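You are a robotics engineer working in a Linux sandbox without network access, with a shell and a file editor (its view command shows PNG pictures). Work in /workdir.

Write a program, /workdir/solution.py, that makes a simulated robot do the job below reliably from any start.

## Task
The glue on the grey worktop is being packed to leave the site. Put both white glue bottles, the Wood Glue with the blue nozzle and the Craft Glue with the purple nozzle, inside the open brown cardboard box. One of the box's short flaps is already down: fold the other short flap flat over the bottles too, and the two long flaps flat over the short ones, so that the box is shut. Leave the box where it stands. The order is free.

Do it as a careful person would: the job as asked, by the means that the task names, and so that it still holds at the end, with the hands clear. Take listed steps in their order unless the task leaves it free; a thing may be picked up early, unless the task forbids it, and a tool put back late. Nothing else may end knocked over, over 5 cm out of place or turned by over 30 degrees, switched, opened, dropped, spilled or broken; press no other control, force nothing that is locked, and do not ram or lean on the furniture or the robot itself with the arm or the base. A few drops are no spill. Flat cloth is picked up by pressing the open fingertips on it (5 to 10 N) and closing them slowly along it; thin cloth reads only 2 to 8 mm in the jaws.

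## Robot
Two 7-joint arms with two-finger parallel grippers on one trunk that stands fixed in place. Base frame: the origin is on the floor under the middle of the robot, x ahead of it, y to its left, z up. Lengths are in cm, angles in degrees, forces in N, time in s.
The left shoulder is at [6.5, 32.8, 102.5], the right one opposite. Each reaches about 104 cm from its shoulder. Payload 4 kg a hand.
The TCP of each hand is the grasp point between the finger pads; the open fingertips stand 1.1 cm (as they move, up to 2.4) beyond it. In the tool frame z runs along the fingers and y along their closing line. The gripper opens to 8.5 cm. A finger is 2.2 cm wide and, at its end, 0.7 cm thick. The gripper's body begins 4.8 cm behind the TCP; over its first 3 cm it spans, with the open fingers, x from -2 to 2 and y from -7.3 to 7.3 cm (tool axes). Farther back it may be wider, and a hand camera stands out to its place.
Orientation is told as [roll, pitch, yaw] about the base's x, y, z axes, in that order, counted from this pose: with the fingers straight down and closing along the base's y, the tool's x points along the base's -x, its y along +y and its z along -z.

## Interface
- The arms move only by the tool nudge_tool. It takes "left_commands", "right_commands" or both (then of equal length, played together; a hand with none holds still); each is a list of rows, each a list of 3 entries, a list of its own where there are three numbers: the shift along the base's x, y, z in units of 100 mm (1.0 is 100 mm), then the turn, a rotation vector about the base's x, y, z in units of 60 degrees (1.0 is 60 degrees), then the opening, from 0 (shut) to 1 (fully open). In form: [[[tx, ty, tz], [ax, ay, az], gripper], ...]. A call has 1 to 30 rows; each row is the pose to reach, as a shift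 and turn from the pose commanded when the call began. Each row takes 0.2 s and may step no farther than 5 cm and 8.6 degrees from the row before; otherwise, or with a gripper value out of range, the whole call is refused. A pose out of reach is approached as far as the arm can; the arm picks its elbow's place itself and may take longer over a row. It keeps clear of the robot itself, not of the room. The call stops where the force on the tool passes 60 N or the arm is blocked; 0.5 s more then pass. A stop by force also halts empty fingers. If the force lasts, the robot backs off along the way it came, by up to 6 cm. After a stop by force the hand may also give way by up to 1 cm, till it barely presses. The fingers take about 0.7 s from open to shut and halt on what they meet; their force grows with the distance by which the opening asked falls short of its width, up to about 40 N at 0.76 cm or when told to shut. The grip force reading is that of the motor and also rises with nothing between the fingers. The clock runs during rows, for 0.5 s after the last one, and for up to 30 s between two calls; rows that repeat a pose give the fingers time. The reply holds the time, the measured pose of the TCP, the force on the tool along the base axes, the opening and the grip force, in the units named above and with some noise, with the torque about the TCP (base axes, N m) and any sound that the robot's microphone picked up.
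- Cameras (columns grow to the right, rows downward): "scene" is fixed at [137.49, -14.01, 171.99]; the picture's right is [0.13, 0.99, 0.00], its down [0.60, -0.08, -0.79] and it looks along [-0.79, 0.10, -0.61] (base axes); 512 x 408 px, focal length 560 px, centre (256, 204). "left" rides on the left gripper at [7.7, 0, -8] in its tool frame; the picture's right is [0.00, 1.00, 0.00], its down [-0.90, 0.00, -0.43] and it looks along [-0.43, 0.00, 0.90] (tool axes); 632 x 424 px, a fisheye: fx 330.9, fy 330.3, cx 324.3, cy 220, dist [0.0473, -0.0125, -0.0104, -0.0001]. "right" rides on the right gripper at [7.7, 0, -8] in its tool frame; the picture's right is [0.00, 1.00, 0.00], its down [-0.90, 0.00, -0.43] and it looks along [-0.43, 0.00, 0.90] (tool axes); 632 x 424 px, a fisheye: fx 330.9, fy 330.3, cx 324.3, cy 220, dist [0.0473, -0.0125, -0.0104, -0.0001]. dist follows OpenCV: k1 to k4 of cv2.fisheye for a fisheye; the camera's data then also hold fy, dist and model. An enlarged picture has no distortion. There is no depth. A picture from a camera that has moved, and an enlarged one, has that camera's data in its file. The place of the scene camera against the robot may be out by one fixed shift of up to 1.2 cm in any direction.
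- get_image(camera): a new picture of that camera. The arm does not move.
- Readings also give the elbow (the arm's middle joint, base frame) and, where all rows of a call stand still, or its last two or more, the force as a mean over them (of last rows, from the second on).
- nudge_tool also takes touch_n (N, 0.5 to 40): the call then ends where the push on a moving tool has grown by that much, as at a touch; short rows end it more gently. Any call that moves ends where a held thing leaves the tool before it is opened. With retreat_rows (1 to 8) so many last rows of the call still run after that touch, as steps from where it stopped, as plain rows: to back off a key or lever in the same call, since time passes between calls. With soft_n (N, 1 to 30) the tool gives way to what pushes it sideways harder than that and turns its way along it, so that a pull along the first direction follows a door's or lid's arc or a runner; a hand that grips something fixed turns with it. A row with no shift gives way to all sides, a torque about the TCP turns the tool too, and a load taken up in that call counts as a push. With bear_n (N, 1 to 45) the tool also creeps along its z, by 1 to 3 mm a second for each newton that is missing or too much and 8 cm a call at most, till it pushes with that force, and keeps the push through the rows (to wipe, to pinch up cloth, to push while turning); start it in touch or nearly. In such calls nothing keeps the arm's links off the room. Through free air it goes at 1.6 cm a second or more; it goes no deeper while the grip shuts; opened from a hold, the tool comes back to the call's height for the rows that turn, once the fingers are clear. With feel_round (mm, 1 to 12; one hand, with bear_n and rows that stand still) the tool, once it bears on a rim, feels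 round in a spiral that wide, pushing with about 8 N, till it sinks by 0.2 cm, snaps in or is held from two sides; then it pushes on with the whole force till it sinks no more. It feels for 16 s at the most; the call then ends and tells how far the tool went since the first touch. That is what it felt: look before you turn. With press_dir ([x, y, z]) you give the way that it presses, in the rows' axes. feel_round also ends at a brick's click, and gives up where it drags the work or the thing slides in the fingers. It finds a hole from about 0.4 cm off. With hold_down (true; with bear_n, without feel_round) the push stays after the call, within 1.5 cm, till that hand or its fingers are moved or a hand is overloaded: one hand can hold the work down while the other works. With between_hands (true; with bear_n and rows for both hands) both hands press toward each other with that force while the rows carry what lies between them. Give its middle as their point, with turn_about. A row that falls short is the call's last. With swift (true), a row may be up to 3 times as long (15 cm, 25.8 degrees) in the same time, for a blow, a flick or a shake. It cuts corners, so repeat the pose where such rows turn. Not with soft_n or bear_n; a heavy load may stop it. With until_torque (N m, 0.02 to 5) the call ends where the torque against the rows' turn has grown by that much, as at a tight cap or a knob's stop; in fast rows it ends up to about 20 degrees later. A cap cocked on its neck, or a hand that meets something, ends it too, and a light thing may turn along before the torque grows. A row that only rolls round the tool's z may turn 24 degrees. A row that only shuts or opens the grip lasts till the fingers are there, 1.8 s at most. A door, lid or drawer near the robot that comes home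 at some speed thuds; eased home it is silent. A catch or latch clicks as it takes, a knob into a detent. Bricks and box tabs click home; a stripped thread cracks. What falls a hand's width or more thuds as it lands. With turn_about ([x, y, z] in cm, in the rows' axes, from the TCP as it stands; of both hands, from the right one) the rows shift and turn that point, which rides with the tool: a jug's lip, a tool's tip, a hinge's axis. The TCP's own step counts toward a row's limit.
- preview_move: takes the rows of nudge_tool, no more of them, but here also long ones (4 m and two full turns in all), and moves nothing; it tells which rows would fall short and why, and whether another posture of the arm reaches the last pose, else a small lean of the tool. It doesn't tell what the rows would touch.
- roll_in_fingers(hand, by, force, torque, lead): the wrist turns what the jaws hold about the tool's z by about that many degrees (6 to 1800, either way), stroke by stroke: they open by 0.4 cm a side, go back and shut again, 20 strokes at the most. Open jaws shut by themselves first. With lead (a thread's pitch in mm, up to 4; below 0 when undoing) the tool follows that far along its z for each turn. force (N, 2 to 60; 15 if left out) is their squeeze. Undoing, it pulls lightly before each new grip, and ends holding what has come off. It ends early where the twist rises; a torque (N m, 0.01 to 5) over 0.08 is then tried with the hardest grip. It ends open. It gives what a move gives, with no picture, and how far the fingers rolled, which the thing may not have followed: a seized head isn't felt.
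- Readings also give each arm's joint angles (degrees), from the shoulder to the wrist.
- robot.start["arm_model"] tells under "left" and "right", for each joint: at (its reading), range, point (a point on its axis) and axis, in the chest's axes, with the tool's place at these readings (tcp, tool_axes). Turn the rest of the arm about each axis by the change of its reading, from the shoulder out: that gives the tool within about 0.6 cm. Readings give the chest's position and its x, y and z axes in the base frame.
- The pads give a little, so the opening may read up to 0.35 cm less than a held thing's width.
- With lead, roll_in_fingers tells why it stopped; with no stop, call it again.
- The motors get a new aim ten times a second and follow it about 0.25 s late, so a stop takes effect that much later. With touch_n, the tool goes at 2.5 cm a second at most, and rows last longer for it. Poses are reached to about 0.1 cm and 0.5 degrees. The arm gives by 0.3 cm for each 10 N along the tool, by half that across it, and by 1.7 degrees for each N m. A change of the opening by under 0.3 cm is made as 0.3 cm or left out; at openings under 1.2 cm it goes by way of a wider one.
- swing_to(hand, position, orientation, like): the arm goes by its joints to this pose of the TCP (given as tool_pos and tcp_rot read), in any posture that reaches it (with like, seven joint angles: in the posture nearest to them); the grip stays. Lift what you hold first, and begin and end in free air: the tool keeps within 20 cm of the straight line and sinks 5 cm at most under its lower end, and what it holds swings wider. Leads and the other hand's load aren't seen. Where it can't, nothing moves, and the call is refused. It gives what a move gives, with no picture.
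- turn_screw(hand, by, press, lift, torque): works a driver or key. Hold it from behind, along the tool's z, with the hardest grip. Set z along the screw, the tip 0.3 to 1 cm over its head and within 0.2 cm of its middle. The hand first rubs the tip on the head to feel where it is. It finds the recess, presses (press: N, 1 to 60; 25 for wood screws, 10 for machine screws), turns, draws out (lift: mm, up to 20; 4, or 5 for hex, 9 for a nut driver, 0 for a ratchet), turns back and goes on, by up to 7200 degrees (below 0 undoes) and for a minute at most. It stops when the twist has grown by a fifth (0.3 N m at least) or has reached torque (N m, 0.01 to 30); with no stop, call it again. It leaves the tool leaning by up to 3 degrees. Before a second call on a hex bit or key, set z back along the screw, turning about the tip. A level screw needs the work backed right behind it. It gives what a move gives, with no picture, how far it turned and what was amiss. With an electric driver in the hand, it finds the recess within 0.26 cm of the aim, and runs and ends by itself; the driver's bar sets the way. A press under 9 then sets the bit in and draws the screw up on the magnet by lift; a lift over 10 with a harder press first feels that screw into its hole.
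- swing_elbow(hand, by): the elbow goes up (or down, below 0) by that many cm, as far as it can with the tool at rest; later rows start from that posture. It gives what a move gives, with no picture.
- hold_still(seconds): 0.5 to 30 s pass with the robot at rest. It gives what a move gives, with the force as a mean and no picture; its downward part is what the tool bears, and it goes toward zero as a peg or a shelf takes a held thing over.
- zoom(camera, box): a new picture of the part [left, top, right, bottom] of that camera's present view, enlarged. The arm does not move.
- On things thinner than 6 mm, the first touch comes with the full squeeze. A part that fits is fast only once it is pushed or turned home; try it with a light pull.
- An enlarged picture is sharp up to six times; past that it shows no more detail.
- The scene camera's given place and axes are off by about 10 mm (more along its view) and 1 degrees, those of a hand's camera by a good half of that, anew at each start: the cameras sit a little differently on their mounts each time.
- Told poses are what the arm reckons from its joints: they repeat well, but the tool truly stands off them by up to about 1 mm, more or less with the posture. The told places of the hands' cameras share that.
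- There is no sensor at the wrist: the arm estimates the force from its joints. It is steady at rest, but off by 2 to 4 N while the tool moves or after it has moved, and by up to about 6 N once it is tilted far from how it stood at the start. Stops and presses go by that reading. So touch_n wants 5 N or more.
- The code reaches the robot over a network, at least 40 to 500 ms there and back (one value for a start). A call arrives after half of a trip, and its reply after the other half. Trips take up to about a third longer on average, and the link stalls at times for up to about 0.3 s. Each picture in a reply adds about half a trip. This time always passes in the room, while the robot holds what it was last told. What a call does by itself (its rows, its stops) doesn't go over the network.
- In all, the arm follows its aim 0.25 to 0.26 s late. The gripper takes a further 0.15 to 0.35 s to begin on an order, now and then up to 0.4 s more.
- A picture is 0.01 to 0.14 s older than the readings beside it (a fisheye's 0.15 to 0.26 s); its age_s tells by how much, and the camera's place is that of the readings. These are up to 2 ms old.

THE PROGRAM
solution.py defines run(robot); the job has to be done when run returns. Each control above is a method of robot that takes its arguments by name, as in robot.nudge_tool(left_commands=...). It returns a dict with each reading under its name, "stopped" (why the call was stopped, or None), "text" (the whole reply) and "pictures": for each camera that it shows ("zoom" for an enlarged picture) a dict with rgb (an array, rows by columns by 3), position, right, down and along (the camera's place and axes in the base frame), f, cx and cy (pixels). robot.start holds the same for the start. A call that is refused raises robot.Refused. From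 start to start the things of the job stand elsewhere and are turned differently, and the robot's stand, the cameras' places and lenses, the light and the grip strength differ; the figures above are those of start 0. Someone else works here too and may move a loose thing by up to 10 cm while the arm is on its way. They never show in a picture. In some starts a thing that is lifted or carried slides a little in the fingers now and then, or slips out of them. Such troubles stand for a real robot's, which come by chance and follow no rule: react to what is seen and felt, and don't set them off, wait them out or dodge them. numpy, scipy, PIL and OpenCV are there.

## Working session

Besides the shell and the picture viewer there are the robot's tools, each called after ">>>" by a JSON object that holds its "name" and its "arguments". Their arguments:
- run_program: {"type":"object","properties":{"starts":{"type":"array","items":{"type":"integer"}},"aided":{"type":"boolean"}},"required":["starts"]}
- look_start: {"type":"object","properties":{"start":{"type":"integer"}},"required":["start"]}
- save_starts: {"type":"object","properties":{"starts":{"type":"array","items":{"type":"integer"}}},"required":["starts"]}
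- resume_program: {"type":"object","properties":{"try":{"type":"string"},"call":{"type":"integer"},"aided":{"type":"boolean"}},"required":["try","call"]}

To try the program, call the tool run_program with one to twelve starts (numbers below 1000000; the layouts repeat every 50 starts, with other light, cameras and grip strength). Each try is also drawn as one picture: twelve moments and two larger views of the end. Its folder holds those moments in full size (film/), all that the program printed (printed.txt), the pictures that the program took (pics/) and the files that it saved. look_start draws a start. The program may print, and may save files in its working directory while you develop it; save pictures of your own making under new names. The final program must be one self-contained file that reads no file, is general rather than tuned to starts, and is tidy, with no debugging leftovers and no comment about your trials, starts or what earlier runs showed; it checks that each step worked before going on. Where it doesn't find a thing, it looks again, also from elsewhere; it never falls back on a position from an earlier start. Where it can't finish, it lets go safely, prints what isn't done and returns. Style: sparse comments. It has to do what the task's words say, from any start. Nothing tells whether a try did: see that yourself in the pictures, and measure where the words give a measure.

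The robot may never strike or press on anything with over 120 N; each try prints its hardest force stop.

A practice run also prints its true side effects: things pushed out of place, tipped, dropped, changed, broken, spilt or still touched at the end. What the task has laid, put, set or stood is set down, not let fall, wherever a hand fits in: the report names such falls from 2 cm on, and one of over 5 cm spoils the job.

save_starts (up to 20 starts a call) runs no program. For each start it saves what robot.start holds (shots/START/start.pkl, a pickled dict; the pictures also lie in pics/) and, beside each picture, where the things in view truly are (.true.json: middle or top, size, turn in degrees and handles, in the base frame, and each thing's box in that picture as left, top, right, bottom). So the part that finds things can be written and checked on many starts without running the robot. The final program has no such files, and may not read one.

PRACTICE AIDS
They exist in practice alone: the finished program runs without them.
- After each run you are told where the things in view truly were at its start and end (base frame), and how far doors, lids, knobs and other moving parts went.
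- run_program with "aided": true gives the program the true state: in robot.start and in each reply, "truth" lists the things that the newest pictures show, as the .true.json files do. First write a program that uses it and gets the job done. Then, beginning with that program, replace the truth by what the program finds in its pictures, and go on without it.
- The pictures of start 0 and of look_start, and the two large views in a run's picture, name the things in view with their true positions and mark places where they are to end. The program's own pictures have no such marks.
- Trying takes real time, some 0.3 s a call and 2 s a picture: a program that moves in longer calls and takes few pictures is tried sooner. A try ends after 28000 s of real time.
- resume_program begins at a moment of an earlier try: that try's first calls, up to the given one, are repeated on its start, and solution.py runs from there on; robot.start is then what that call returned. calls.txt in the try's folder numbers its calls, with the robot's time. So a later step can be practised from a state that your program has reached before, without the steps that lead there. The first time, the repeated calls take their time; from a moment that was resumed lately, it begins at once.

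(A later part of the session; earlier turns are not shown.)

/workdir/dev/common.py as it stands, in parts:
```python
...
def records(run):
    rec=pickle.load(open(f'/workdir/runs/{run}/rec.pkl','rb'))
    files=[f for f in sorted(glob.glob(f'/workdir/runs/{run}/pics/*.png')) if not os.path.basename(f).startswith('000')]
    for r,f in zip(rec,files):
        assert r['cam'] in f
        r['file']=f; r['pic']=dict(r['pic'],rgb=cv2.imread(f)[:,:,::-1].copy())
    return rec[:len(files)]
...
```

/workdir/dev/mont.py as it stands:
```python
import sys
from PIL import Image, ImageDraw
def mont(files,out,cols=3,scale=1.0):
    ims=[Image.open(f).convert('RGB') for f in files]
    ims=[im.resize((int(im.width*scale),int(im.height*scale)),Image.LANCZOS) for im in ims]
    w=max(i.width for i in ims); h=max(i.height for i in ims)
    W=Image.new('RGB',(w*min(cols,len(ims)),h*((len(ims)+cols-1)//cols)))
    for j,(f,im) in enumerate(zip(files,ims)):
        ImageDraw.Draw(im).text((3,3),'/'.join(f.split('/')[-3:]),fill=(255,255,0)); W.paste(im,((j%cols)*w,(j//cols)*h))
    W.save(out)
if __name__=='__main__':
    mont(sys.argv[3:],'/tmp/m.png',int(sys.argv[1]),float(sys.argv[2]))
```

```bash
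cd /workdir/runs; cut -c1-210 012_start73/log.txt | grep -v "keys\|held" | head -70
```

```text
[3] find_box True [ 77.3   0.2 179.9  30.   45.   44.7 -90. ] true [78.0, 0.0] 180.0 [30.1, 45.2, 45.2]
[66] calibrate True [ 78.3   0.1 179.9  30.1  45.2  44.5 -90. ] true [78.0, 0.0] 180.0 [30.1, 45.2, 45.2] [0.95, 0.98, 0.96, 0.95, 0.93, 0.94, 0.95]
[66]   sight W 7 pic 8 0.5[ 69.9  20.  104. ] err[0.2 0.2 0. ] tilt0/0 yaw2.0/0
[66]   sight C 7 pic 8 2.1[ 65.2 -31.3 103.9] 0.9[ 65.2 -31.4 103.9] err[ 0.3  0.1 -0. ] tilt0/0 yaw88.0/0
[66]   sight C 1 pic 10  
[73]   sight C 2 pic 13 2.2[ 65.1 -31.5 104. ] err[ 0.2 -0.1  0.1] tilt0/0 yaw88.0/0
[73] located Craft Glue True [ 65.1 -31.5 104. ]
[73]   sight W 1 pic 14 0.5[ 69.9  20.  104. ] err[0.2 0.2 0. ] tilt0/0 yaw2.0/0
[82]   sight W 2 pic 17 2.2[ 70.   19.9 104. ] err[0.3 0.1 0. ] tilt0/0 yaw2.0/0
[82] located Wood Glue True [ 70.   19.9 104. ]
[86] Wl-STAGE:1/0.47
[102]   sight W 1 pic 19 1.8[ 69.8  19.7 103.9] err[ 0.1 -0.1 -0. ] tilt0/0 yaw2.0/0
[105]   sight W 1 pic 20 1.8[ 69.8  19.6 103.9] err[ 0.1 -0.2 -0. ] tilt0/0 yaw2.0/0
[107]   sight W 1 pic 21 1.5[ 69.8  19.5 103.8] err[ 0.1 -0.3 -0.1] tilt0/0 yaw2.0/0
[110]  grip 2.89 call 52
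[113] TROUBLE the Wood Glue was gripped badly call 55
[116]  lowered to 2.51 w 1.48
[120]   sight W 1 pic 23 1.8[ 69.6  19.2 104. ] err[ 0.1 -0.1  0. ] tilt0/0 yaw1.0/0
[120] GONE W [ 69.8  19.4 106.4] pic 23
[120] left W [ 69.8  19.4 104. ] packed False
[125]   sight W 1 pic 25 0.5[ 69.7  19.5 104. ] err[0.2 0.2 0. ] tilt0/0 yaw1.0/0
[130]   sight W 2 pic 28 2.2[ 69.7  19.5 104. ] err[0.2 0.2 0. ] tilt0/0 yaw1.0/0
[130] located Wood Glue True [ 69.7  19.5 104. ]
[135] Wl-STAGE:1/0.50
[148]   sight W 1 pic 30 1.8[ 69.6  19.2 103.9] err[ 0.1 -0.1 -0. ] tilt0/0 yaw1.0/0
[151]   sight W 1 pic 31 1.9[ 69.6  19.1 103.9] err[ 0.1 -0.2 -0. ] tilt0/0 yaw1.0/0
[153]   sight W 1 pic 32 1.6[ 69.6  19.  103.9] err[ 0.1 -0.3 -0.1] tilt0/0 yaw1.0/0
[156]  grip 2.91 call 77
[170]  lowered to -0.79 w 2.91
[174]   sight W 1 pic 38 1.9[ 71.1  29.  104. ] err[ 0.2 -0.2  0. ] tilt0/0 yaw8.0/0
[174] left W [ 71.1  29.  104. ] packed False
[178] Wl:4/0.52
[195]   sight W 1 pic 41 1.9[ 71.1  29.3 104. ] err[0.2 0.1 0. ] tilt0/0 yaw8.0/0
[198]   sight W 1 pic 42 1.8[ 71.1  29.2 103.9] err[ 0.2  0.  -0. ] tilt0/0 yaw8.0/0
[200]   sight W 1 pic 43 1.8[ 71.1  29.2 103.8] err[ 0.2  0.  -0.1] tilt0/0 yaw8.0/0
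[203]  grip 2.91 call 101
[216] left W [ 68.7  31.4 104. ] packed False
[221]   sight W 1 pic 49  
[226]   sight W 2 pic 52 1.5[53.6 42.4 92.2][-93  38  -1] err[0.3 0.1 0.2] tilt90/91 yaw68.0/158
[226] located Wood Glue True [53.6 42.4 92.2][-93  38  -1]
[230] Wl-up-STAGE:3/0.33
[258]   sight W 1 pic 54 1.6[53.5 42.1 91.9][-93  37   0] err[ 0.2 -0.1 -0.2] tilt90/90 yaw68.0/158
[258]   sight W 3 pic 54 2.1[53.5 42.2 92. ][-91  42  -2] 0.1[104.2  10.4  93.7][100  -9  -2] err[ 0.1 -0.3 -0. ] tilt90/91 yaw68.0/155
[263]   sight W 1 pic 55 1.1[53.4 42.2 92. ][-92  40  -1] err[ 0.  -0.2 -0.1] tilt90/90 yaw68.0/156
[263]   sight W 4 pic 55 2.9[53.5 42.1 91.9][-90  44  -2] 2.9[53.5 42.1 91.9][-90  44  -2] 0.1[104.2  10.4  93.7][100  -9  -2] err[ 0.  -0.5 -0.1] tilt90/91 yaw68.0/154
[266]   sight W 1 pic 56 1.2[53.5 42.2 91.8][-90  43  -1] err[ 0.  -0.4 -0.2] tilt90/90 yaw68.0/155
[266]   sight W 5 pic 56 2.9[53.5 42.1 91.9][-90  44  -2] 1.3[53.6 42.2 91.8][-90  44  -2] 0.1[104.2  10.4  93.7][100  -9  -2] err[ 0.  -0.5 -0.1] tilt90/91 yaw68.0/154
[269]  grip 6.32 call 129
[295]  lowered to -0.00 w 6.32
[298]   sight W 1 pic 62 1.5[ 62.1  35.6 103.9] err[ 0.1  0.4 -0. ] tilt0/0 yaw-23.0/0
[298] left W [ 62.1  35.6 103.9] packed False
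[306] Wl:3/0.67
[326]   sight W 1 pic 65 1.9[ 62.2  35.4 104. ] err[0.2 0.2 0. ] tilt0/0 yaw-23.0/0
[328]   sight W 1 pic 66 1.8[ 62.2  35.4 103.9] err[ 0.2  0.2 -0. ] tilt0/0 yaw-23.0/0
[331]   sight W 1 pic 67 1.9[ 62.2  35.4 103.9] err[ 0.2  0.2 -0. ] tilt0/0 yaw-23.0/0
[333]  grip 2.91 call 156
[373]  lowered to -0.12 w 2.91
[377]   sight W 1 pic 76 1.6[ 77.9  -4.5 104.5] err[ 0.2 -0.1 -0.1] tilt0/0 yaw-85.0/0
[377] left W [ 77.9  -4.5 104.5] packed True
[383] Cr:3/0.34
[391]   sight C 1 pic 79 1.8[ 65.  -31.5 104. ] err[ 0.1 -0.1  0.1] tilt0/0 yaw88.0/0
[395]   sight C 1 pic 80 1.8[ 65.1 -31.6 104. ] err[ 0.2 -0.2  0.1] tilt0/0 yaw88.0/0
[397]   sight C 1 pic 81 1.9[ 65.1 -31.6 104. ] err[ 0.2 -0.2  0. ] tilt0/0 yaw88.0/0
[399]  grip 2.91 call 184
[439]  lowered to -0.26 w 2.91
[442]   sight C 1 pic 90 1.6[ 71.    3.3 104.6] err[ 0.3 -0.  -0. ] tilt0/0 yaw154.0/0
[442] left C [ 71.    3.3 104.6] packed True
[448] f0l>-90:0.02
[448]  call 204 [  3.7  11.2 -19.3  43.1   1.4]
[453]  grip 0.00 call 205
```

```bash
cd /workdir/runs; grep -h "held " 012_start*/log.txt | cut -c1-150 | head -24; cut -c1-230 012_start83/log.txt | sed -n 8,40p | grep -v held; grep -i "box" 012_start61/log.txt | cut -c1-220
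```

```text
[97]   held [0.2 0.1 0. ] err[0.1 0.3 0.1] tilt1/0 yaw104.0/63 exp err[-0.   0.2  0.1] tilt1/0 yaw104.0/62
[102]   held [0.2 0.  0. ] err[0.1 0.2 0. ] tilt7/7 yaw105.0/158 exp err[-0.1  0.2  0. ] tilt7/7 yaw105.0/158
[107]   held [ 0.2 -0.   0.1] err[0.2 0.2 0.2] tilt8/8 yaw89.0/140 exp err[0.  0.2 0.1] tilt8/8 yaw89.0/140
[114]   held [ 0.2 -0.1  0.2] err[0.2 0.1 0.3] tilt4/4 yaw80.0/132 exp err[0.  0.2 0.1] tilt4/4 yaw80.0/132
[122]   held [ 0.2 -0.1  0.1] err[0.2 0.1 0.2] tilt1/0 yaw72.0/50 exp err[0.1 0.2 0.1] tilt1/0 yaw72.0/17
[150] STOP stopped in row 3 (right hand): the held thing left the tool; the commanded pose is now the measured one call 79
[152]   held None  exp err[0.2 0.3 2.5] tilt3/0 yaw75.0/153
[191]   held [ 0.   0.  -0.1] err[ 0.2  0.  -0.1] tilt0/1 yaw75.0/159 exp err[ 0.2 -0.   0. ] tilt0/0 yaw75.0/142
[194]   held [ 0.   0.  -0.1] err[ 0.2  0.1 -0. ] tilt0/0 yaw69.0/-177 exp err[0.1 0.1 0.1] tilt0/0 yaw69.0/-169
[200]   held [ 0.2  0.  -0.5] err[ 0.4  0.1 -0.4] tilt16/16 yaw84.0/-174 exp err[0.1 0.  0.1] tilt16/16 yaw84.0/-174
[212]   held [ 0.1  0.1 -1.1] err[ 0.2  0.2 -1. ] tilt4/5 yaw109.0/-150 exp err[0.1 0.1 0.1] tilt4/4 yaw109.0/-150
[222]   held [ 0.   0.  -1.1] err[ 0.2  0.1 -1.1] tilt0/0 yaw114.0/-100 exp err[0.1 0.1 0.1] tilt0/0 yaw114.0/-61
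[91]   held [ 0.   0.1 -0.1] err[-0.   0.1 -0. ] tilt0/0 yaw87.0/157 exp err[-0.1  0.   0. ] tilt0/0 yaw87.0/72
[94]   held [ 0.   0.1 -0.2] err[-0.   0.2 -0.1] tilt1/1 yaw84.0/-170 exp err[-0.1  0.1  0.1] tilt1/1 yaw84.0/-169
[100]   held [ 0.1  0.  -0.3] err[ 0.1  0.1 -0.3] tilt13/14 yaw68.0/-180 exp err[-0.   0.1  0. ] tilt13/13 yaw68.0/-180
[112]   held [ 0.  0. -0.] err[0.  0.2 0. ] tilt3/2 yaw39.0/149 exp err[0.  0.1 0. ] tilt3/3 yaw39.0/149
[122]   held [ 0.2  0.1 -0.4] err[ 0.1  0.1 -0.5] tilt0/0 yaw26.0/29 exp err[-0.  0. -0.] tilt0/0 yaw26.0/59
[147]   held [ 0.  -0.2  0. ] err[-0.2 -0.4 -0. ] tilt0/1 yaw-23.0/-4 exp err[-0.1 -0.1 -0.1] tilt0/0 yaw-23.0/25
[151]   held [ 0.  -0.2 -0. ] err[ 0.  -0.3 -0.1] tilt1/1 yaw-9.0/-15 exp err[ 0.  -0.1 -0.1] tilt1/1 yaw-9.0/-16
[156]   held [ 0.1 -0.2 -0.3] err[ 0.  -0.3 -0.3] tilt4/3 yaw14.0/-158 exp err[-0.  -0.1 -0.1] tilt4/4 yaw14.0/-158
[166]   held [ 0.2  0.  -0.6] err[ 0.2 -0.2 -0.7] tilt8/7 yaw34.0/-140 exp err[ 0.  -0.1 -0.1] tilt8/8 yaw34.0/-140
[177]   held [ 0.1 -0.1 -1.1] err[ 0.1 -0.3 -1.2] tilt1/1 yaw38.0/27 exp err[ 0.1 -0.1 -0.1] tilt1/0 yaw38.0/-23
[111] STOP stopped in row 3 (left hand): the held thing left the tool; the commanded pose is now the measured one call 53
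[113]   held None  exp err[0.2 0.1 2.4] tilt2/0 yaw1.0/102
[68]   sight W 1 pic 14 0.5[ 75.   55.2 104. ] 0.1[ 92.  -58.1  92.5][-90 -43   3] err[0.3 0.4 0.1] tilt0/0 yaw153.0/0
[77]   sight W 2 pic 17 2.2[ 74.8  55.  104.1] err[0.1 0.2 0.1] tilt0/0 yaw153.0/0
[77] located Wood Glue True [ 74.8  55.  104.1]
[81] Wl:2/0.57
[81]  keys call 42 [[ 74  55 105  16  39   0] [ 74  55 108  16  39   0] [ 73  49 128  11  44   0] [ 68  26 136  -9  44   0] [ 74  12 126 -22  41   0] [ 83   7 108 -23  39   0] [ 83   7 106 -23  39   0]]
[98]   sight W 1 pic 19 1.8[ 74.8  55.  104. ] err[0.1 0.2 0.1] tilt0/0 yaw153.0/0
[100]   sight W 1 pic 20 1.9[ 74.8  55.  104. ] 0.2[110.5  18.2  92.3][ 93 -38  -2] err[0.1 0.2 0.1] tilt0/0 yaw153.0/0
[102]   sight W 1 pic 21 1.9[ 74.8  55.1 104. ] err[0.1 0.3 0. ] tilt0/0 yaw153.0/0
[105]  grip 2.92 call 51
[116] left W [ 72.6  42.3 104. ] packed False
[120]   sight W 1 pic 27 0.3[91.7 39.8 92.5][100  -2   1] 0.1[ 91.8 -58.1  92.4][-86 -52   2] err[ 0.2 -0.2 -0.7] tilt90/90 yaw84.0/-1
[124]   sight W 2 pic 30  
[124]   sight W 2 pic 30  
[129]   sight W 2 pic 33  
[129]   sight W 2 pic 33  
[139] box 3 [ 76.2  17.8 272.6  29.7  44.2  45.3 -90. ] > [ 76.1  17.6 272.4  30.6  44.3  45.9 -90. ] true [75.9, 17.5] -87.0 [30.0, 45.2, 45.2, -90.0]
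[139]   sight W 2 pic 36  
[139]   sight W 2 pic 36  
[143]   sight W 2 pic 39  
[143]   sight W 2 pic 39  
[154]   sight W 2 pic 42  
[154]   sight W 2 pic 42  
[160]   sight W 2 pic 45  
[160]   sight W 2 pic 45  
[167] box 3 [ 76.1  17.6 272.4  30.6  44.3  45.9 -90. ] > [ 76.3  17.6 272.5  28.9  43.8  44.8 -90. ] true [75.9, 17.5] -87.0 [30.0, 45.2, 45.2, -90.0]
[167]   sight W 2 pic 48  
[167]   sight W 2 pic 48  
[173] box 3 [ 76.3  17.6 272.5  28.9  43.8  44.8 -90. ] > [ 76.2  17.6 272.4  29.4  44.2  45.9 -90. ] true [75.9, 17.5] -87.0 [30.0, 45.2, 45.2, -90.0]
[173]   sight W 2 pic 51  
[173]   sight W 2 pic 51  
[3] find_box True [ 68.8   8.   98.5  30.   45.1  44.6 -90. ] true [68.0, 8.1] 98.0 [30.1, 45.2, 45.2]
[156] box 2 [ 68.1   8.2  98.2  30.   45.2  44.8 -90. ] > [ 68.    8.   97.9  30.8  46.1  45.1 -90. ] true [68.0, 8.1] 98.0 [30.1, 45.2, 45.2, -90.0]
[215] box 2 [ 68.    8.   97.9 -90.   46.1  45.1 -90. ] > [ 68.1   8.3  98.2 -89.5  45.4  44.9 -90. ] true [68.0, 8.1] 98.0 [-90.0, 45.4, 45.4]
[227] box 2 [ 68.1   8.3  98.2 -89.5  45.4  44.9 -90. ] > [ 68.1   8.2  98.2 -89.1  46.1  44.9 -90. ] true [68.0, 8.1] 98.0 [-90.0, 45.4, 45.4, -90.0]
[258] box 2 [ 68.1   8.2  98.2 -89.1 -90.   44.9 -90. ] > [ 67.9   8.1  97.7 -89.  -90.   45.9 -90. ] true [68.0, 8.1] 98.0 [-90.0, -90.0, 45.5, -90.0]
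[275] box 2 [ 67.9   8.1  97.7 -89.  -90.  -90.  -90. ] > [ 68.1   8.3  98.2 -85.6 -90.  -90.  -90. ] true [68.0, 8.1] 98.0 [-90.0, -90.0, -90.0]
```

View /workdir/runs/012_start83/film.png

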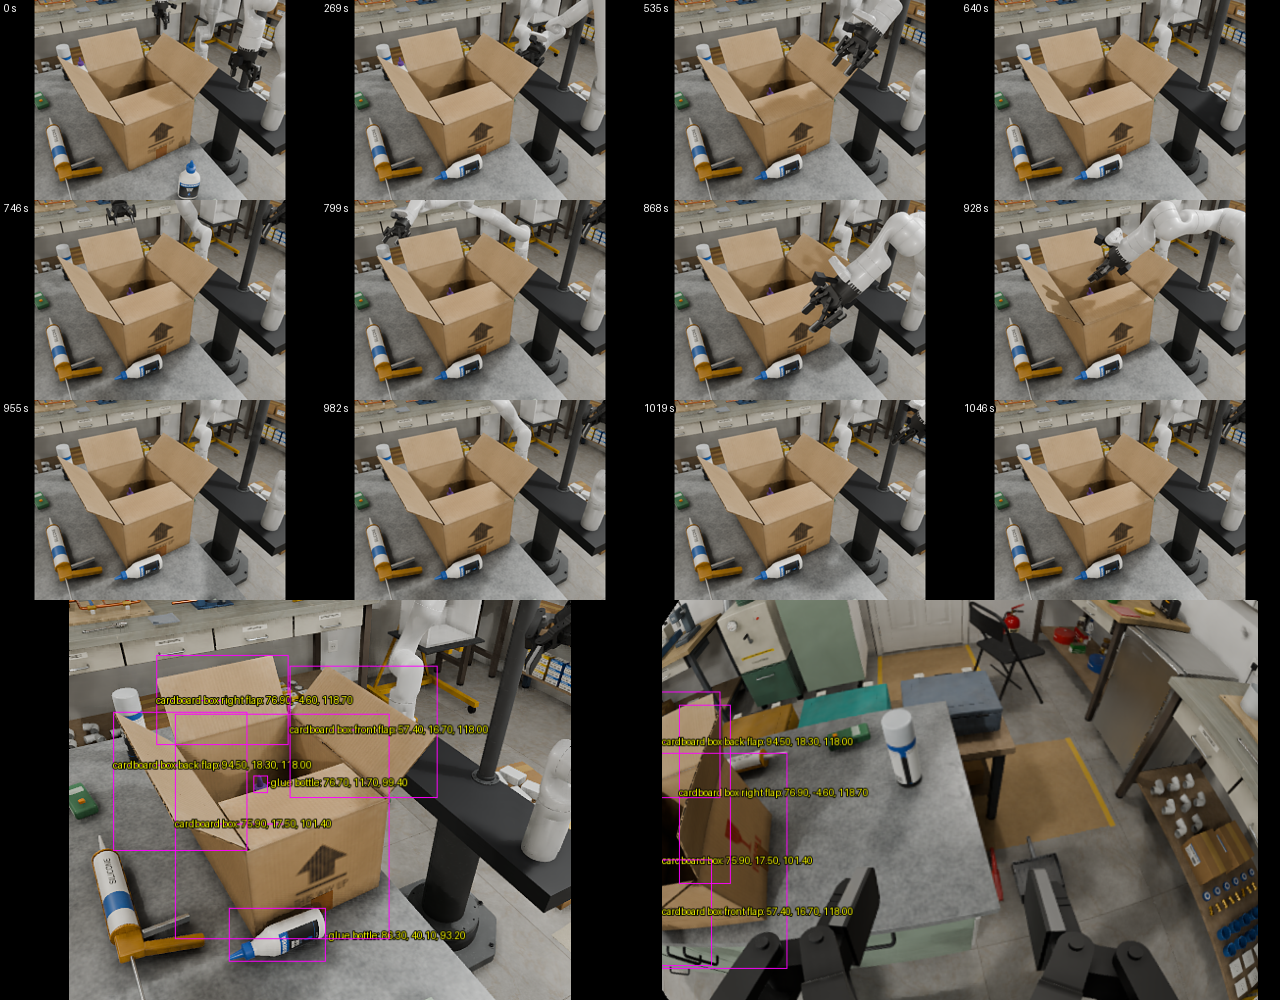

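```bash
cd /workdir/dev; python - <<'EOF'
from common import *
R=records('012_start83'); print([(i+1,r['cam'][0],r['caller'][:11]) for i,r in enumerate(R[24:34],24)])
import mont; mont.mont([R[k]['file'] for k in (27,30)],'/tmp/m.png',2,1.0)
for k in(27,30): print(R[k]['pic']['position'],R[k]['pic']['along'])
print([t for t in R[26]['truth'] if t['name']=='glue bottle'])
EOF
grep -n "sight W" ../runs/012_start83/log.txt | grep "\[ *9[0-9]\.[0-9] *[34]" | head -8 | cut -c1-150; sed -n 56,66p ../runs/012_start83/calls.txt
```

```text
[(25, 's', 'check_box/c'), (26, 's', 'check_box/r'), (27, 's', 'locate/pack'), (28, 'l', 'look/locate'), (29, 'l', 'look/locate'), (30, 's', 'check_box/l'), (31, 'l', 'look/locate'), (32, 'l', 'look/locate'), (33, 's', 'check_box/l'), (34, 'r', 'look/locate')]
[ 54.8  39.5 139.2] [ 0.4  0.  -0.9]
[ 60.3  31.3 137.6] [ 0.3 -0.  -1. ]
[{'name': 'glue bottle', 'centre': [86.3, 40.1, 93.2], 'size': [6.6, 4.2, 17.5], 'yaw': 84.0, 'tilt': 90, 'foot_top_z': [89.7, 96.8]}, {'name': 'glue bottle', 'centre': [88.3, -26.0, 98.7], 'size': [6.6, 4.2, 17.5], 'yaw': 112.0, 'tilt': 0, 'foot_top_z': [90.0, 107.5]}]
21:[120]   sight W 1 pic 27 0.3[91.7 39.8 92.5][100  -2   1] 0.1[ 91.8 -58.1  92.4][-86 -52   2] err[ 0.2 -0.2 -0.7] tilt90/90 yaw84.0/-1
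100:[393]   sight W 2 pic 135 0.0[93.1 40.1 92.1][ 96 -11 -25] err[1.7 0.6 0.2] tilt90/104 yaw84.0/-6
101:[393]   sight W 2 pic 135 0.0[93.1 40.1 92.1][ 96 -11 -25] err[1.7 0.6 0.2] tilt90/104 yaw84.0/-6
102:[398]   sight W 2 pic 138 1.1[92.3 40.1 92.1][100  -5  -5] err[ 0.8  0.2 -0.9] tilt90/93 yaw84.0/-3
119:[498]   sight W 1 pic 154 0.3[91.7 39.8 92.6][100  -1   1] 0.1[ 91.9 -58.2  92.4][-88 -47   2] err[ 0.2 -0.2 -0.7] tilt90/89 yaw84.0/-1
121:[530]   sight W 2 pic 157 0.7[92.7 40.1 92.2][ 99  -4 -12] err[ 1.2  0.2 -0.4] tilt90/97 yaw84.0/-3
122:[530]   sight W 2 pic 157 0.7[92.7 40.1 92.2][ 99  -4 -12] err[ 1.2  0.2 -0.4] tilt90/97 yaw84.0/-3
160:[692]   sight W 2 pic 211 0.2[92.8 40.1 92.5][ 98  -6 -19] err[1.4 0.3 0.3] tilt90/101 yaw84.0/-3
56 110.7 s get_image
57 111.0 s get_image
58 113.0 s nudge_tool
59 114.7 s hold_still
60 116.5 s nudge_tool
61 119.6 s nudge_tool
62 119.8 s get_image
63 120.2 s get_image
64 122.8 s nudge_tool
65 123.0 s get_image
66 124.3 s nudge_tool
```

View /tmp/m.png

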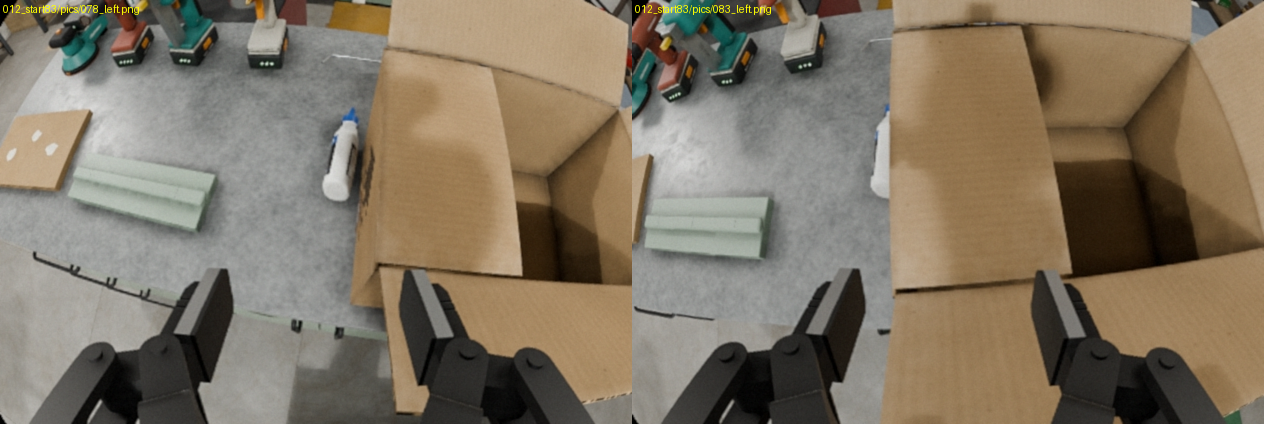

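```bash
cd /workdir/dev; ls -la; wc -l p*.py; cat build.sh; cat p1_model.py
```

```text
total 236
drwxr-xr-x 2 agent agent  4096 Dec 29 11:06 .
drwxr-xr-x 7 agent agent  4096 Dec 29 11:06 ..
-rwxr-xr-x 1 agent agent   215 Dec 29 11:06 build.sh
-rw-r--r-- 1 agent agent  4940 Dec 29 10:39 common.py
-rw-r--r-- 1 agent agent  4749 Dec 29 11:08 debug.py
-rw-r--r-- 1 agent agent  1590 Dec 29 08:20 kin0.py
-rw-r--r-- 1 agent agent  2364 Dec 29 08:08 lib0.py
-rw-r--r-- 1 agent agent  5633 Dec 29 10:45 mock.py
-rw-r--r-- 1 agent agent   646 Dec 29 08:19 mont.py
-rw-r--r-- 1 agent agent 17583 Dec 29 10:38 old_job.py
-rw-r--r-- 1 agent agent 15974 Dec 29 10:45 p1_model.py
-rw-r--r-- 1 agent agent 25446 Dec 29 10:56 p2_plan.py
-rw-r--r-- 1 agent agent 13237 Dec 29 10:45 p3_caps.py
-rw-r--r-- 1 agent agent  2912 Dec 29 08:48 p3_truth.py
-rw-r--r-- 1 agent agent 12032 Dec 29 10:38 p3_view.py
-rw-r--r-- 1 agent agent  5839 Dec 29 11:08 p4_robot.py
-rw-r--r-- 1 agent agent 20642 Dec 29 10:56 p5_job.py
-rw-r--r-- 1 agent agent   153 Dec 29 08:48 run_truth.py
-rw-r--r-- 1 agent agent   720 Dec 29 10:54 t_17.py
-rw-r--r-- 1 agent agent  1314 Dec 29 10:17 t_bot.py
-rw-r--r-- 1 agent agent   404 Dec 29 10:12 t_cal.py
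-rw-r--r-- 1 agent agent  2483 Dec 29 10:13 t_dims.py
-rw-r--r-- 1 agent agent  1590 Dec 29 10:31 t_drop.py
-rw-r--r-- 1 agent agent   766 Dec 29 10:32 t_drop2.py
-rw-r--r-- 1 agent agent  1129 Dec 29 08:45 t_flap.py
-rw-r--r-- 1 agent agent  1529 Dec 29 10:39 t_follow.py
-rw-r--r-- 1 agent agent  1178 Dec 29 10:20 t_held.py
-rw-r--r-- 1 agent agent  1810 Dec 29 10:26 t_map.py
-rw-r--r-- 1 agent agent   869 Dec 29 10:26 t_plan.py
-rw-r--r-- 1 agent agent  1713 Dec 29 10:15 t_prof.py
-rw-r--r-- 1 agent agent   564 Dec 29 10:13 t_rough.py
-rw-r--r-- 1 agent agent  1606 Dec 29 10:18 t_stat.py
  365 p1_model.py
  482 p2_plan.py
  237 p3_caps.py
   50 p3_truth.py
  227 p3_view.py
  120 p4_robot.py
  445 p5_job.py
 1926 total
#!/bin/bash
cd /workdir/dev; cat p1_model.py p2_plan.py p3_view.py p3_caps.py p4_robot.py p5_job.py "$@" > ../solution.py; python -c "import ast;ast.parse(open('/workdir/solution.py').read())"; wc -l ../solution.py
"""Packs the two glue bottles into the cardboard box and folds its flaps shut.

Lengths are in cm and angles in degrees. A tool pose is [x, y, z, heading, tilt, roll]:
tilt 0 points the fingers down, roll 0 keeps the hand camera on top.
"""
import cv2
import numpy as np
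from scipy import ndimage
from scipy.spatial.transform import Rotation

HANDS = ("left", "right")
CAMERAS = HANDS + ("scene",)
UP = np.array([0.0, 0.0, 1.0])
FINGERS_DOWN = np.diag([-1.0, 1.0, -1.0])
FULL_OPENING = 8.5
WRIST_BACK = 30.95
STRETCH = 71.1  # farthest that a wrist gets from its shoulder

WORKTOP = 90.0
CARD = 0.34
BOX_HALF = np.array([18.84, 13.83])
BOX_HEIGHT = 22.7
BOX_FLOOR = 0.6
# direction from the box's middle, hinge distance, hinge height, half width, length
FLAPS = np.array([[0, 18.7, 22.7, 13.13, 13.7], [90, 13.7, 23.13, 18.53, 13.6],
                  [-90, 13.7, 23.13, 18.53, 13.6], [180, 18.7, 22.7, 13.13, 13.7]])
FLAP_NAMES = ("short flap", "first long flap", "second long flap", "folded short flap")
FLAT, WIDE_OPEN, FULLY_OPEN = -90.0, 58.0, 60.0

CAP_HEIGHT = 14.0
CAP_RADIUS = 1.45
BOTTLE_HALF = np.array([3.3, 2.1])


class Trouble(Exception):
    """A step could not be done."""


# ---------------------------------------------------------------- geometry

def unit(v):
    return v / np.maximum(np.linalg.norm(v, axis=-1, keepdims=True), 1e-9)


def dot(a, b):
    return (a * b).sum(-1)


def wrap(angle):
    return (angle + 180.0) % 360.0 - 180.0


def ramp(value, zero, one):
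    return np.clip((value - zero) / (one - zero), 0, 1)


def level(heading):
    a = np.radians(heading)
    return np.stack([np.cos(a), np.sin(a), np.zeros_like(a)], -1)


def heading_of(v):
    return np.degrees(np.arctan2(v[..., 1], v[..., 0]))


def angle_between(a, b):
    return np.degrees(np.arccos(np.clip(dot(unit(a), unit(b)), -1, 1)))


def axes_of(pose):
    """The tool's axes, as columns."""
    a, t, r = (np.radians(pose[..., i]) for i in (3, 4, 5))
    ca, sa, ct, st = np.cos(a), np.sin(a), np.cos(t), np.sin(t)
    cr, sr = np.cos(r)[..., None], np.sin(r)[..., None]
    top = np.stack([ct * ca, ct * sa, st], -1)
    side = np.stack([sa, -ca, np.zeros_like(a)], -1)
    along = np.stack([st * ca, st * sa, -ct], -1)
    return np.stack([cr * top + sr * side, cr * side - sr * top, along], -1)


def pose_of(position, axes, near=None):
    """The pose with these axes; of the ways to write it, the one closest to `near`."""
    pose = np.r_[position, heading_of(axes[:, 2]), angle_between(axes[:, 2], -UP), 0.0]
    if near is not None and pose[4] < 3:
        pose[3:5] = near[3], pose[4] * np.cos(np.radians(pose[3] - near[3]))
    plain = axes_of(pose)
    pose[5] = np.degrees(np.arctan2(axes[:, 0] @ plain[:, 1], axes[:, 0] @ plain[:, 0]))
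    if near is None:
        return pose
    ways = np.array([pose, np.r_[position, pose[3] + 180, -pose[4], pose[5] + 180]])
    ways[:, 3:] = near[3:] + wrap(ways[:, 3:] - near[3:])
    return ways[np.argmin(np.abs(ways - near).sum(1))]


def shifted(pose, by):
    return pose + np.concatenate([by, np.zeros_like(by)], -1)


def backed(pose, by):
    return shifted(pose, -by * axes_of(pose)[..., 2])


def between(keys, counts):
    """Poses along straight legs between key poses, the first key left out."""
    legs = []
    for k, n in enumerate(counts):
        f = (np.arange(1, n + 1) / n)[:, None]
        legs.append(keys[..., k, None, :] * (1 - f) + keys[..., k + 1, None, :] * f)
    return np.concatenate(legs, -2)


def leg_lengths(keys, cm, degrees):
    axes = Rotation.from_matrix(axes_of(keys))
    step = np.diff(keys, axis=0)
    turn = np.maximum(np.degrees((axes[1:] * axes[:-1].inv()).magnitude()),
                      0.6 * np.abs(step[:, 3:]).max(1))
    return np.maximum(np.linalg.norm(step[:, :3], axis=1) / cm, turn / degrees)


def gaps_to(pose, others, cm, degrees):
    """How far other poses are from a pose, in units of that shift or that turn."""
    turns = Rotation.from_matrix(axes_of(others) @ axes_of(pose).T).magnitude()
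    return np.maximum(np.linalg.norm((others - pose)[..., :3], axis=-1) / cm, np.degrees(turns) / degrees)


def finely(keys, cm=1.5, degrees=3.0):
    return between(keys, np.maximum(np.ceil(leg_lengths(keys, cm, degrees)), 1).astype(int))


# ---------------------------------------------------------------- the robot

def fingertip(width):
    return 2.4 - 1.3 * (width / FULL_OPENING) ** 2.5


def hand_spheres(width):
    """Rows of x, y, z, radius in the tool frame; the first four are the finger pads."""
    k, tip = width / FULL_OPENING, fingertip(width)
    joint = np.array([1.8 + 4.3 * k, tip - 4.9])
    knuckle = np.array([4.8 + 0.9 * k ** 0.5, -6.3 - 2.2 * k])
    paired = [(0, width / 2 + 0.25, tip - 1.0, 1.1), (0, width / 2 + 0.25, tip - 2.6, 1.15),
              (0, *joint, 1.4), (0, *(joint + knuckle) / 2, 1.35), (0, *knuckle, 1.35),
              (0, 1.0 + 0.25 * width, -4.6, 1.9), (0, 2.0, -7.2, 2.3),
              (5.9, 2.8, -15.2, 2.1), (-3.8, 1.2, -9.2, 1.9)]
    rows = [(x, s * y, z, r) for x, y, z, r in paired for s in (1, -1)]
    rows += [(8.0, 0, -9.8, 1.9), (5.3, 0, -11.3, 1.3), (-3.8, 0, -11.0, 1.9), (0, 0, -11.6, 4.0)]
    rows += [(0, 0, z, 3.9) for z in (-14.8, -18, -21.3, -24.6)]
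    return np.array(rows + [(0, 0, -28, 4.5), (0, 0, -WRIST_BACK, 5.0)])


class Arm:
    def __init__(self, start, hand):
        model = start["arm_model"][hand]
        chest, origin = np.array(start["chest axes"]).T, np.array(start["chest position"])
        self.hand = hand
        self.side = 1 if hand == "left" else -1
        self.points = np.array(model["point"]) @ chest.T + origin
        self.joint_axes = unit(np.array(model["axis"]) @ chest.T)
        self.zero = np.radians(model["at"])
        self.range = np.radians(model["range"])
        self.tcp = chest @ model["tcp"] + origin
        self.tool = self.told_axes(start)
        self.shoulder = np.r_[self.points[0, :2], self.points[1, 2]]
        self.cross = np.array([np.cross(np.eye(3), a) for a in self.joint_axes])
        self.pose = None
        self.read(start)

    def told_axes(self, reply):
        told = Rotation.from_euler("xyz", reply[self.hand + "_tcp_rot"], degrees=True)
        return told.as_matrix() @ FINGERS_DOWN

    def read(self, reply):
        self.q = np.radians(reply[self.hand + "_joint angles"])
        self.pose = pose_of(np.array(reply[self.hand + "_tool_pos"]), self.told_axes(reply), self.pose)
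        self.width = float(np.clip(reply[self.hand + "_gripper_width"], 0, FULL_OPENING))

    def forward(self, q):
        """TCP, tool axes, joint points and joint axes for rows of joint angles."""
        n = len(q)
        sin, versin = np.sin(q - self.zero), 1 - np.cos(q - self.zero)
        turns = (np.eye(3) + sin[..., None, None] * self.cross
                 + versin[..., None, None] * (self.cross @ self.cross))
        points, axes = np.empty((n, 7, 3)), np.empty((n, 7, 3))
        points[:, 0], axes[:, 0], turn = self.points[0], self.joint_axes[0], turns[:, 0]
        for i in range(1, 7):
            flat = turn.reshape(-1, 3)
            points[:, i] = points[:, i - 1] + (flat @ (self.points[i] - self.points[i - 1])).reshape(n, 3)
            axes[:, i] = (flat @ self.joint_axes[i]).reshape(n, 3)
            turn = turn @ turns[:, i]
        return points[:, 6] + turn @ (self.tcp - self.points[6]), turn @ self.tool, points, axes

    def step(self, q, position, axes):
        """The least joint motion toward a pose, which is how the arm itself moves."""
        tcp, now, points, joint_axes = self.forward(q)
        spin = axes @ now.transpose(0, 2, 1)
        spin = spin[:, [2, 0, 1], [1, 2, 0]] - spin[:, [1, 2, 0], [2, 0, 1]]
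        error = np.concatenate([position - tcp, 15 * spin], 1)
        jac = np.concatenate([np.cross(joint_axes, tcp[:, None] - points), 30 * joint_axes], 2)
        move = (jac @ np.linalg.solve(jac.transpose(0, 2, 1) @ jac + 2 * np.eye(6), error[..., None]))[..., 0]
        return q + move / np.maximum(1, np.abs(move).max(1, keepdims=True) / 0.5), points[:, 3], error

    def follow(self, q, poses):
        """Joint angles and elbow places along each of a batch of paths."""
        axes = axes_of(poses)
        q = np.broadcast_to(q, (len(poses), 7))
        joints, elbows = [], []
        for t in range(poses.shape[1]):
            q, elbow, _ = self.step(q, poses[:, t, :3], axes[:, t])
            joints.append(q)
            elbows.append(elbow)
        return np.stack(joints, 1), np.stack(elbows[1:] + [self.forward(q)[2][:, 3]], 1)

    def roomy_posture(self, pose):
        """The elbow-up posture for a pose that leaves the joints most room."""
        q = np.random.default_rng(0).uniform(*self.range.T, (200, 7)) * 0.6
        for _ in range(40):
            q, elbow, error = self.step(q, pose[:3], axes_of(pose)[None])
            q = np.clip(q, *self.range.T)
        outward = self.side * np.cross(level(pose[3]), elbow - self.shoulder)[:, 2]
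        cost = ((q ** 2 * [1, 0, 1, 0, 1, 0, 0.3]).sum(1) + ((outward - 3) / 15) ** 2
                - 0.1 * elbow[:, 2] + 10 * np.linalg.norm(error, axis=1))
        return q[np.argmin(cost)]

    def spheres(self):
        """The arm as it hides things from a camera."""
        points = self.forward(self.q[None])[2][0]
        hand = hand_spheres(self.width)
        hand[:, :3] = self.pose[:3] + hand[:, :3] @ axes_of(self.pose).T
        links = between(np.array([self.shoulder, points[3], points[5]]), [10, 10])
        return np.vstack([hand + [0, 0, 0, 0.3], np.c_[links, np.full(len(links), 6.5)]])

    def capsules(self):
        tcp, axes, points, _ = (v[0] for v in self.forward(self.q[None]))
        return [(self.shoulder, points[3], 7.0), (points[3], points[5], 7.0),
                (points[5], tcp - 5 * axes[:, 2], 10.0)]


# ---------------------------------------------------------------- the things

class Box:
    def __init__(self, x, y, yaw, angles=(30.0, 45.0, 45.0, FLAT)):
        self.origin = np.array([x, y, WORKTOP])
        self.yaw = yaw
        self.angles = np.array(angles, float)
        self.axes = np.column_stack([level(yaw), level(yaw + 90), UP])
        self._slabs = None

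    def values(self):
        return np.r_[self.origin[:2], self.yaw, self.angles]

    def with_angle(self, flap, angle):
        other = Box(*self.values()[:3], self.angles)
        other.angles[flap] = angle
        return other

    def local(self, points):
        return (points - self.origin) @ self.axes

    def place(self, u, v, height):
        return self.origin + np.stack(np.broadcast_arrays(u, v, height), -1) @ self.axes.T

    def opening(self):
        return self.place((FLAPS[3, 4] - FLAPS[3, 1] + BOX_HALF[0]) / 2, 0.0, BOX_HEIGHT)

    def holds(self, points):
        local = self.local(points)
        return (np.abs(local[..., :2]) < BOX_HALF).all(-1) & (local[..., 2] < BOX_HEIGHT - 2)

    def flap_frame(self, flap, angle):
        """Middle of the hinge, and the directions along it, up the flap and out of its outer face."""
        direction, distance, height = FLAPS[flap, :3]
        out, a = level(self.yaw + direction), np.radians(angle)[..., None]
        return (self.origin + distance * out + height * UP, np.cross(UP, out),
                out * np.sin(a) + UP * np.cos(a), out * np.cos(a) - UP * np.sin(a))

    def slabs(self):
        """Middles, axes and half sizes of the four flaps and of the body."""
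        if self._slabs is None:
            hinges, along, up, out = np.stack([self.flap_frame(f, self.angles[f]) for f in range(4)], 1)
            self._slabs = (np.vstack([hinges + up * FLAPS[:, 4:] / 2, self.origin + BOX_HEIGHT / 2 * UP]),
                           np.concatenate([np.stack([along, up, out], -1), self.axes[None]]),
                           np.vstack([np.c_[FLAPS[:, 3], FLAPS[:, 4] / 2, [CARD / 2] * 4], [*BOX_HALF, BOX_HEIGHT / 2]]))
        return self._slabs

    def first_hit(self, eye, rays):
        """How far each ray goes before it meets a flap, a wall or the bottom."""
        middles, frames, halves = self.slabs()
        start = np.einsum("ki,kij->kj", eye - middles, frames)
        way = np.einsum("...i,kij->...kj", rays, frames)
        way = np.where(np.abs(way) < 1e-9, 1e-9, way)
        entry, leave = (-np.sign(way) * halves - start) / way, (np.sign(way) * halves - start) / way
        first, last = entry.max(-1), leave.min(-1)
        meets = (first < last) & (last > 0)
        through_top = (first[..., 4] < 0) | (first[..., 4] == entry[..., 4, 2])
        first[..., 4] = np.where(through_top, last[..., 4], first[..., 4])
        return np.where(meets, first, 1e4).min(-1)

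    def flap_distance(self, flap, x, y, z, angle):
        direction, distance, height, half, length = FLAPS[flap].tolist()
        c, s = level(self.yaw + direction)[:2].tolist()
        x, y = x - float(self.origin[0]), y - float(self.origin[1])
        out, z = c * x + s * y - distance, z - (WORKTOP + height)
        a = np.radians(angle).astype(x.dtype)
        radial, normal = out * np.sin(a) + z * np.cos(a), out * np.cos(a) - z * np.sin(a)
        radial = np.maximum(np.abs(radial - length / 2) - length / 2, 0)
        beside = np.maximum(np.abs(c * y - s * x) - half, 0)
        return np.sqrt(radial * radial + normal * normal + beside * beside) - CARD / 2

    def distance(self, x, y, z, skip=None):
        c, s = self.axes[:2, 0].tolist()
        dx, dy = x - float(self.origin[0]), y - float(self.origin[1])
        u = np.abs(c * dx + s * dy) - float(FLAPS[0, 1])
        v = np.abs(c * dy - s * dx) - float(FLAPS[1, 1])
        inside = np.minimum(np.maximum(u, v), 0)
        u, v, above = np.maximum(u, 0), np.maximum(v, 0), np.maximum(z - (WORKTOP + BOX_HEIGHT + 0.3), 0)
        nearest = np.sqrt(u * u + v * v + inside * inside + above * above) - CARD / 2
        for flap in range(4):
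            if flap != skip:
                nearest = np.minimum(nearest, self.flap_distance(flap, x, y, z, self.angles[flap]))
        return nearest


class Bottle:
    """A bottle by the middle of its cap and the direction in which its nozzle points."""

    def __init__(self, cap, axis=UP):
        self.cap, self.axis = np.array(cap, float), unit(np.array(axis, float))

    def at(self, height):
        return self.cap + (height - CAP_HEIGHT) * self.axis

    def standing(self):
        return self.axis[2] > 0.85

    def capsules(self):
        return [(self.at(2.5), self.at(9.0), 3.3), (self.at(12.0), self.at(16.2), 1.6)]

    def spheres(self):
        a = unit(np.cross(self.axis, UP if abs(self.axis[2]) < 0.7 else level(0.0)))
        b = np.cross(self.axis, a)
        rim = [np.r_[self.at(1.2) + 1.9 * d, 1.6] for d in (a, b, -a, -b)]
        return np.array(rim + [np.r_[self.at(h), r] for h, r in ((3.3, 3.3), (6.3, 3.3), (9.2, 3.2), (16.2, 1.3))])


class World:
    """What a moving arm has to keep clear of."""

    def __init__(self, box, capsules=(), worktop=None):
        self.box, self.capsules, self.worktop = box, list(capsules), worktop

    def plus(self, capsules):
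        return World(self.box, self.capsules + list(capsules), self.worktop)

    def distance(self, points, skip=None):
        """For points laid out as [..., xyz, n]; the worktop itself is left out."""
        x, y, z = (np.ascontiguousarray(points[..., i, :], np.float32) for i in range(3))
        nearest = self.box.distance(x, y, z, skip)
        for a, b, radius in self.capsules:
            low, high = (np.minimum(a, b) - radius - 9).tolist(), (np.maximum(a, b) + radius + 9).tolist()
            near = np.nonzero((x > low[0]) & (x < high[0]) & (y > low[1]) & (y < high[1]) & (z < high[2]))
            p = np.stack([x[near], y[near], z[near]], -1) - a
            p -= np.clip(p @ (b - a) / ((b - a) @ (b - a)), 0, 1)[:, None] * (b - a)
            nearest[near] = np.minimum(nearest[near], np.sqrt(np.einsum("ij,ij->i", p, p)) - radius)
        return nearest
```

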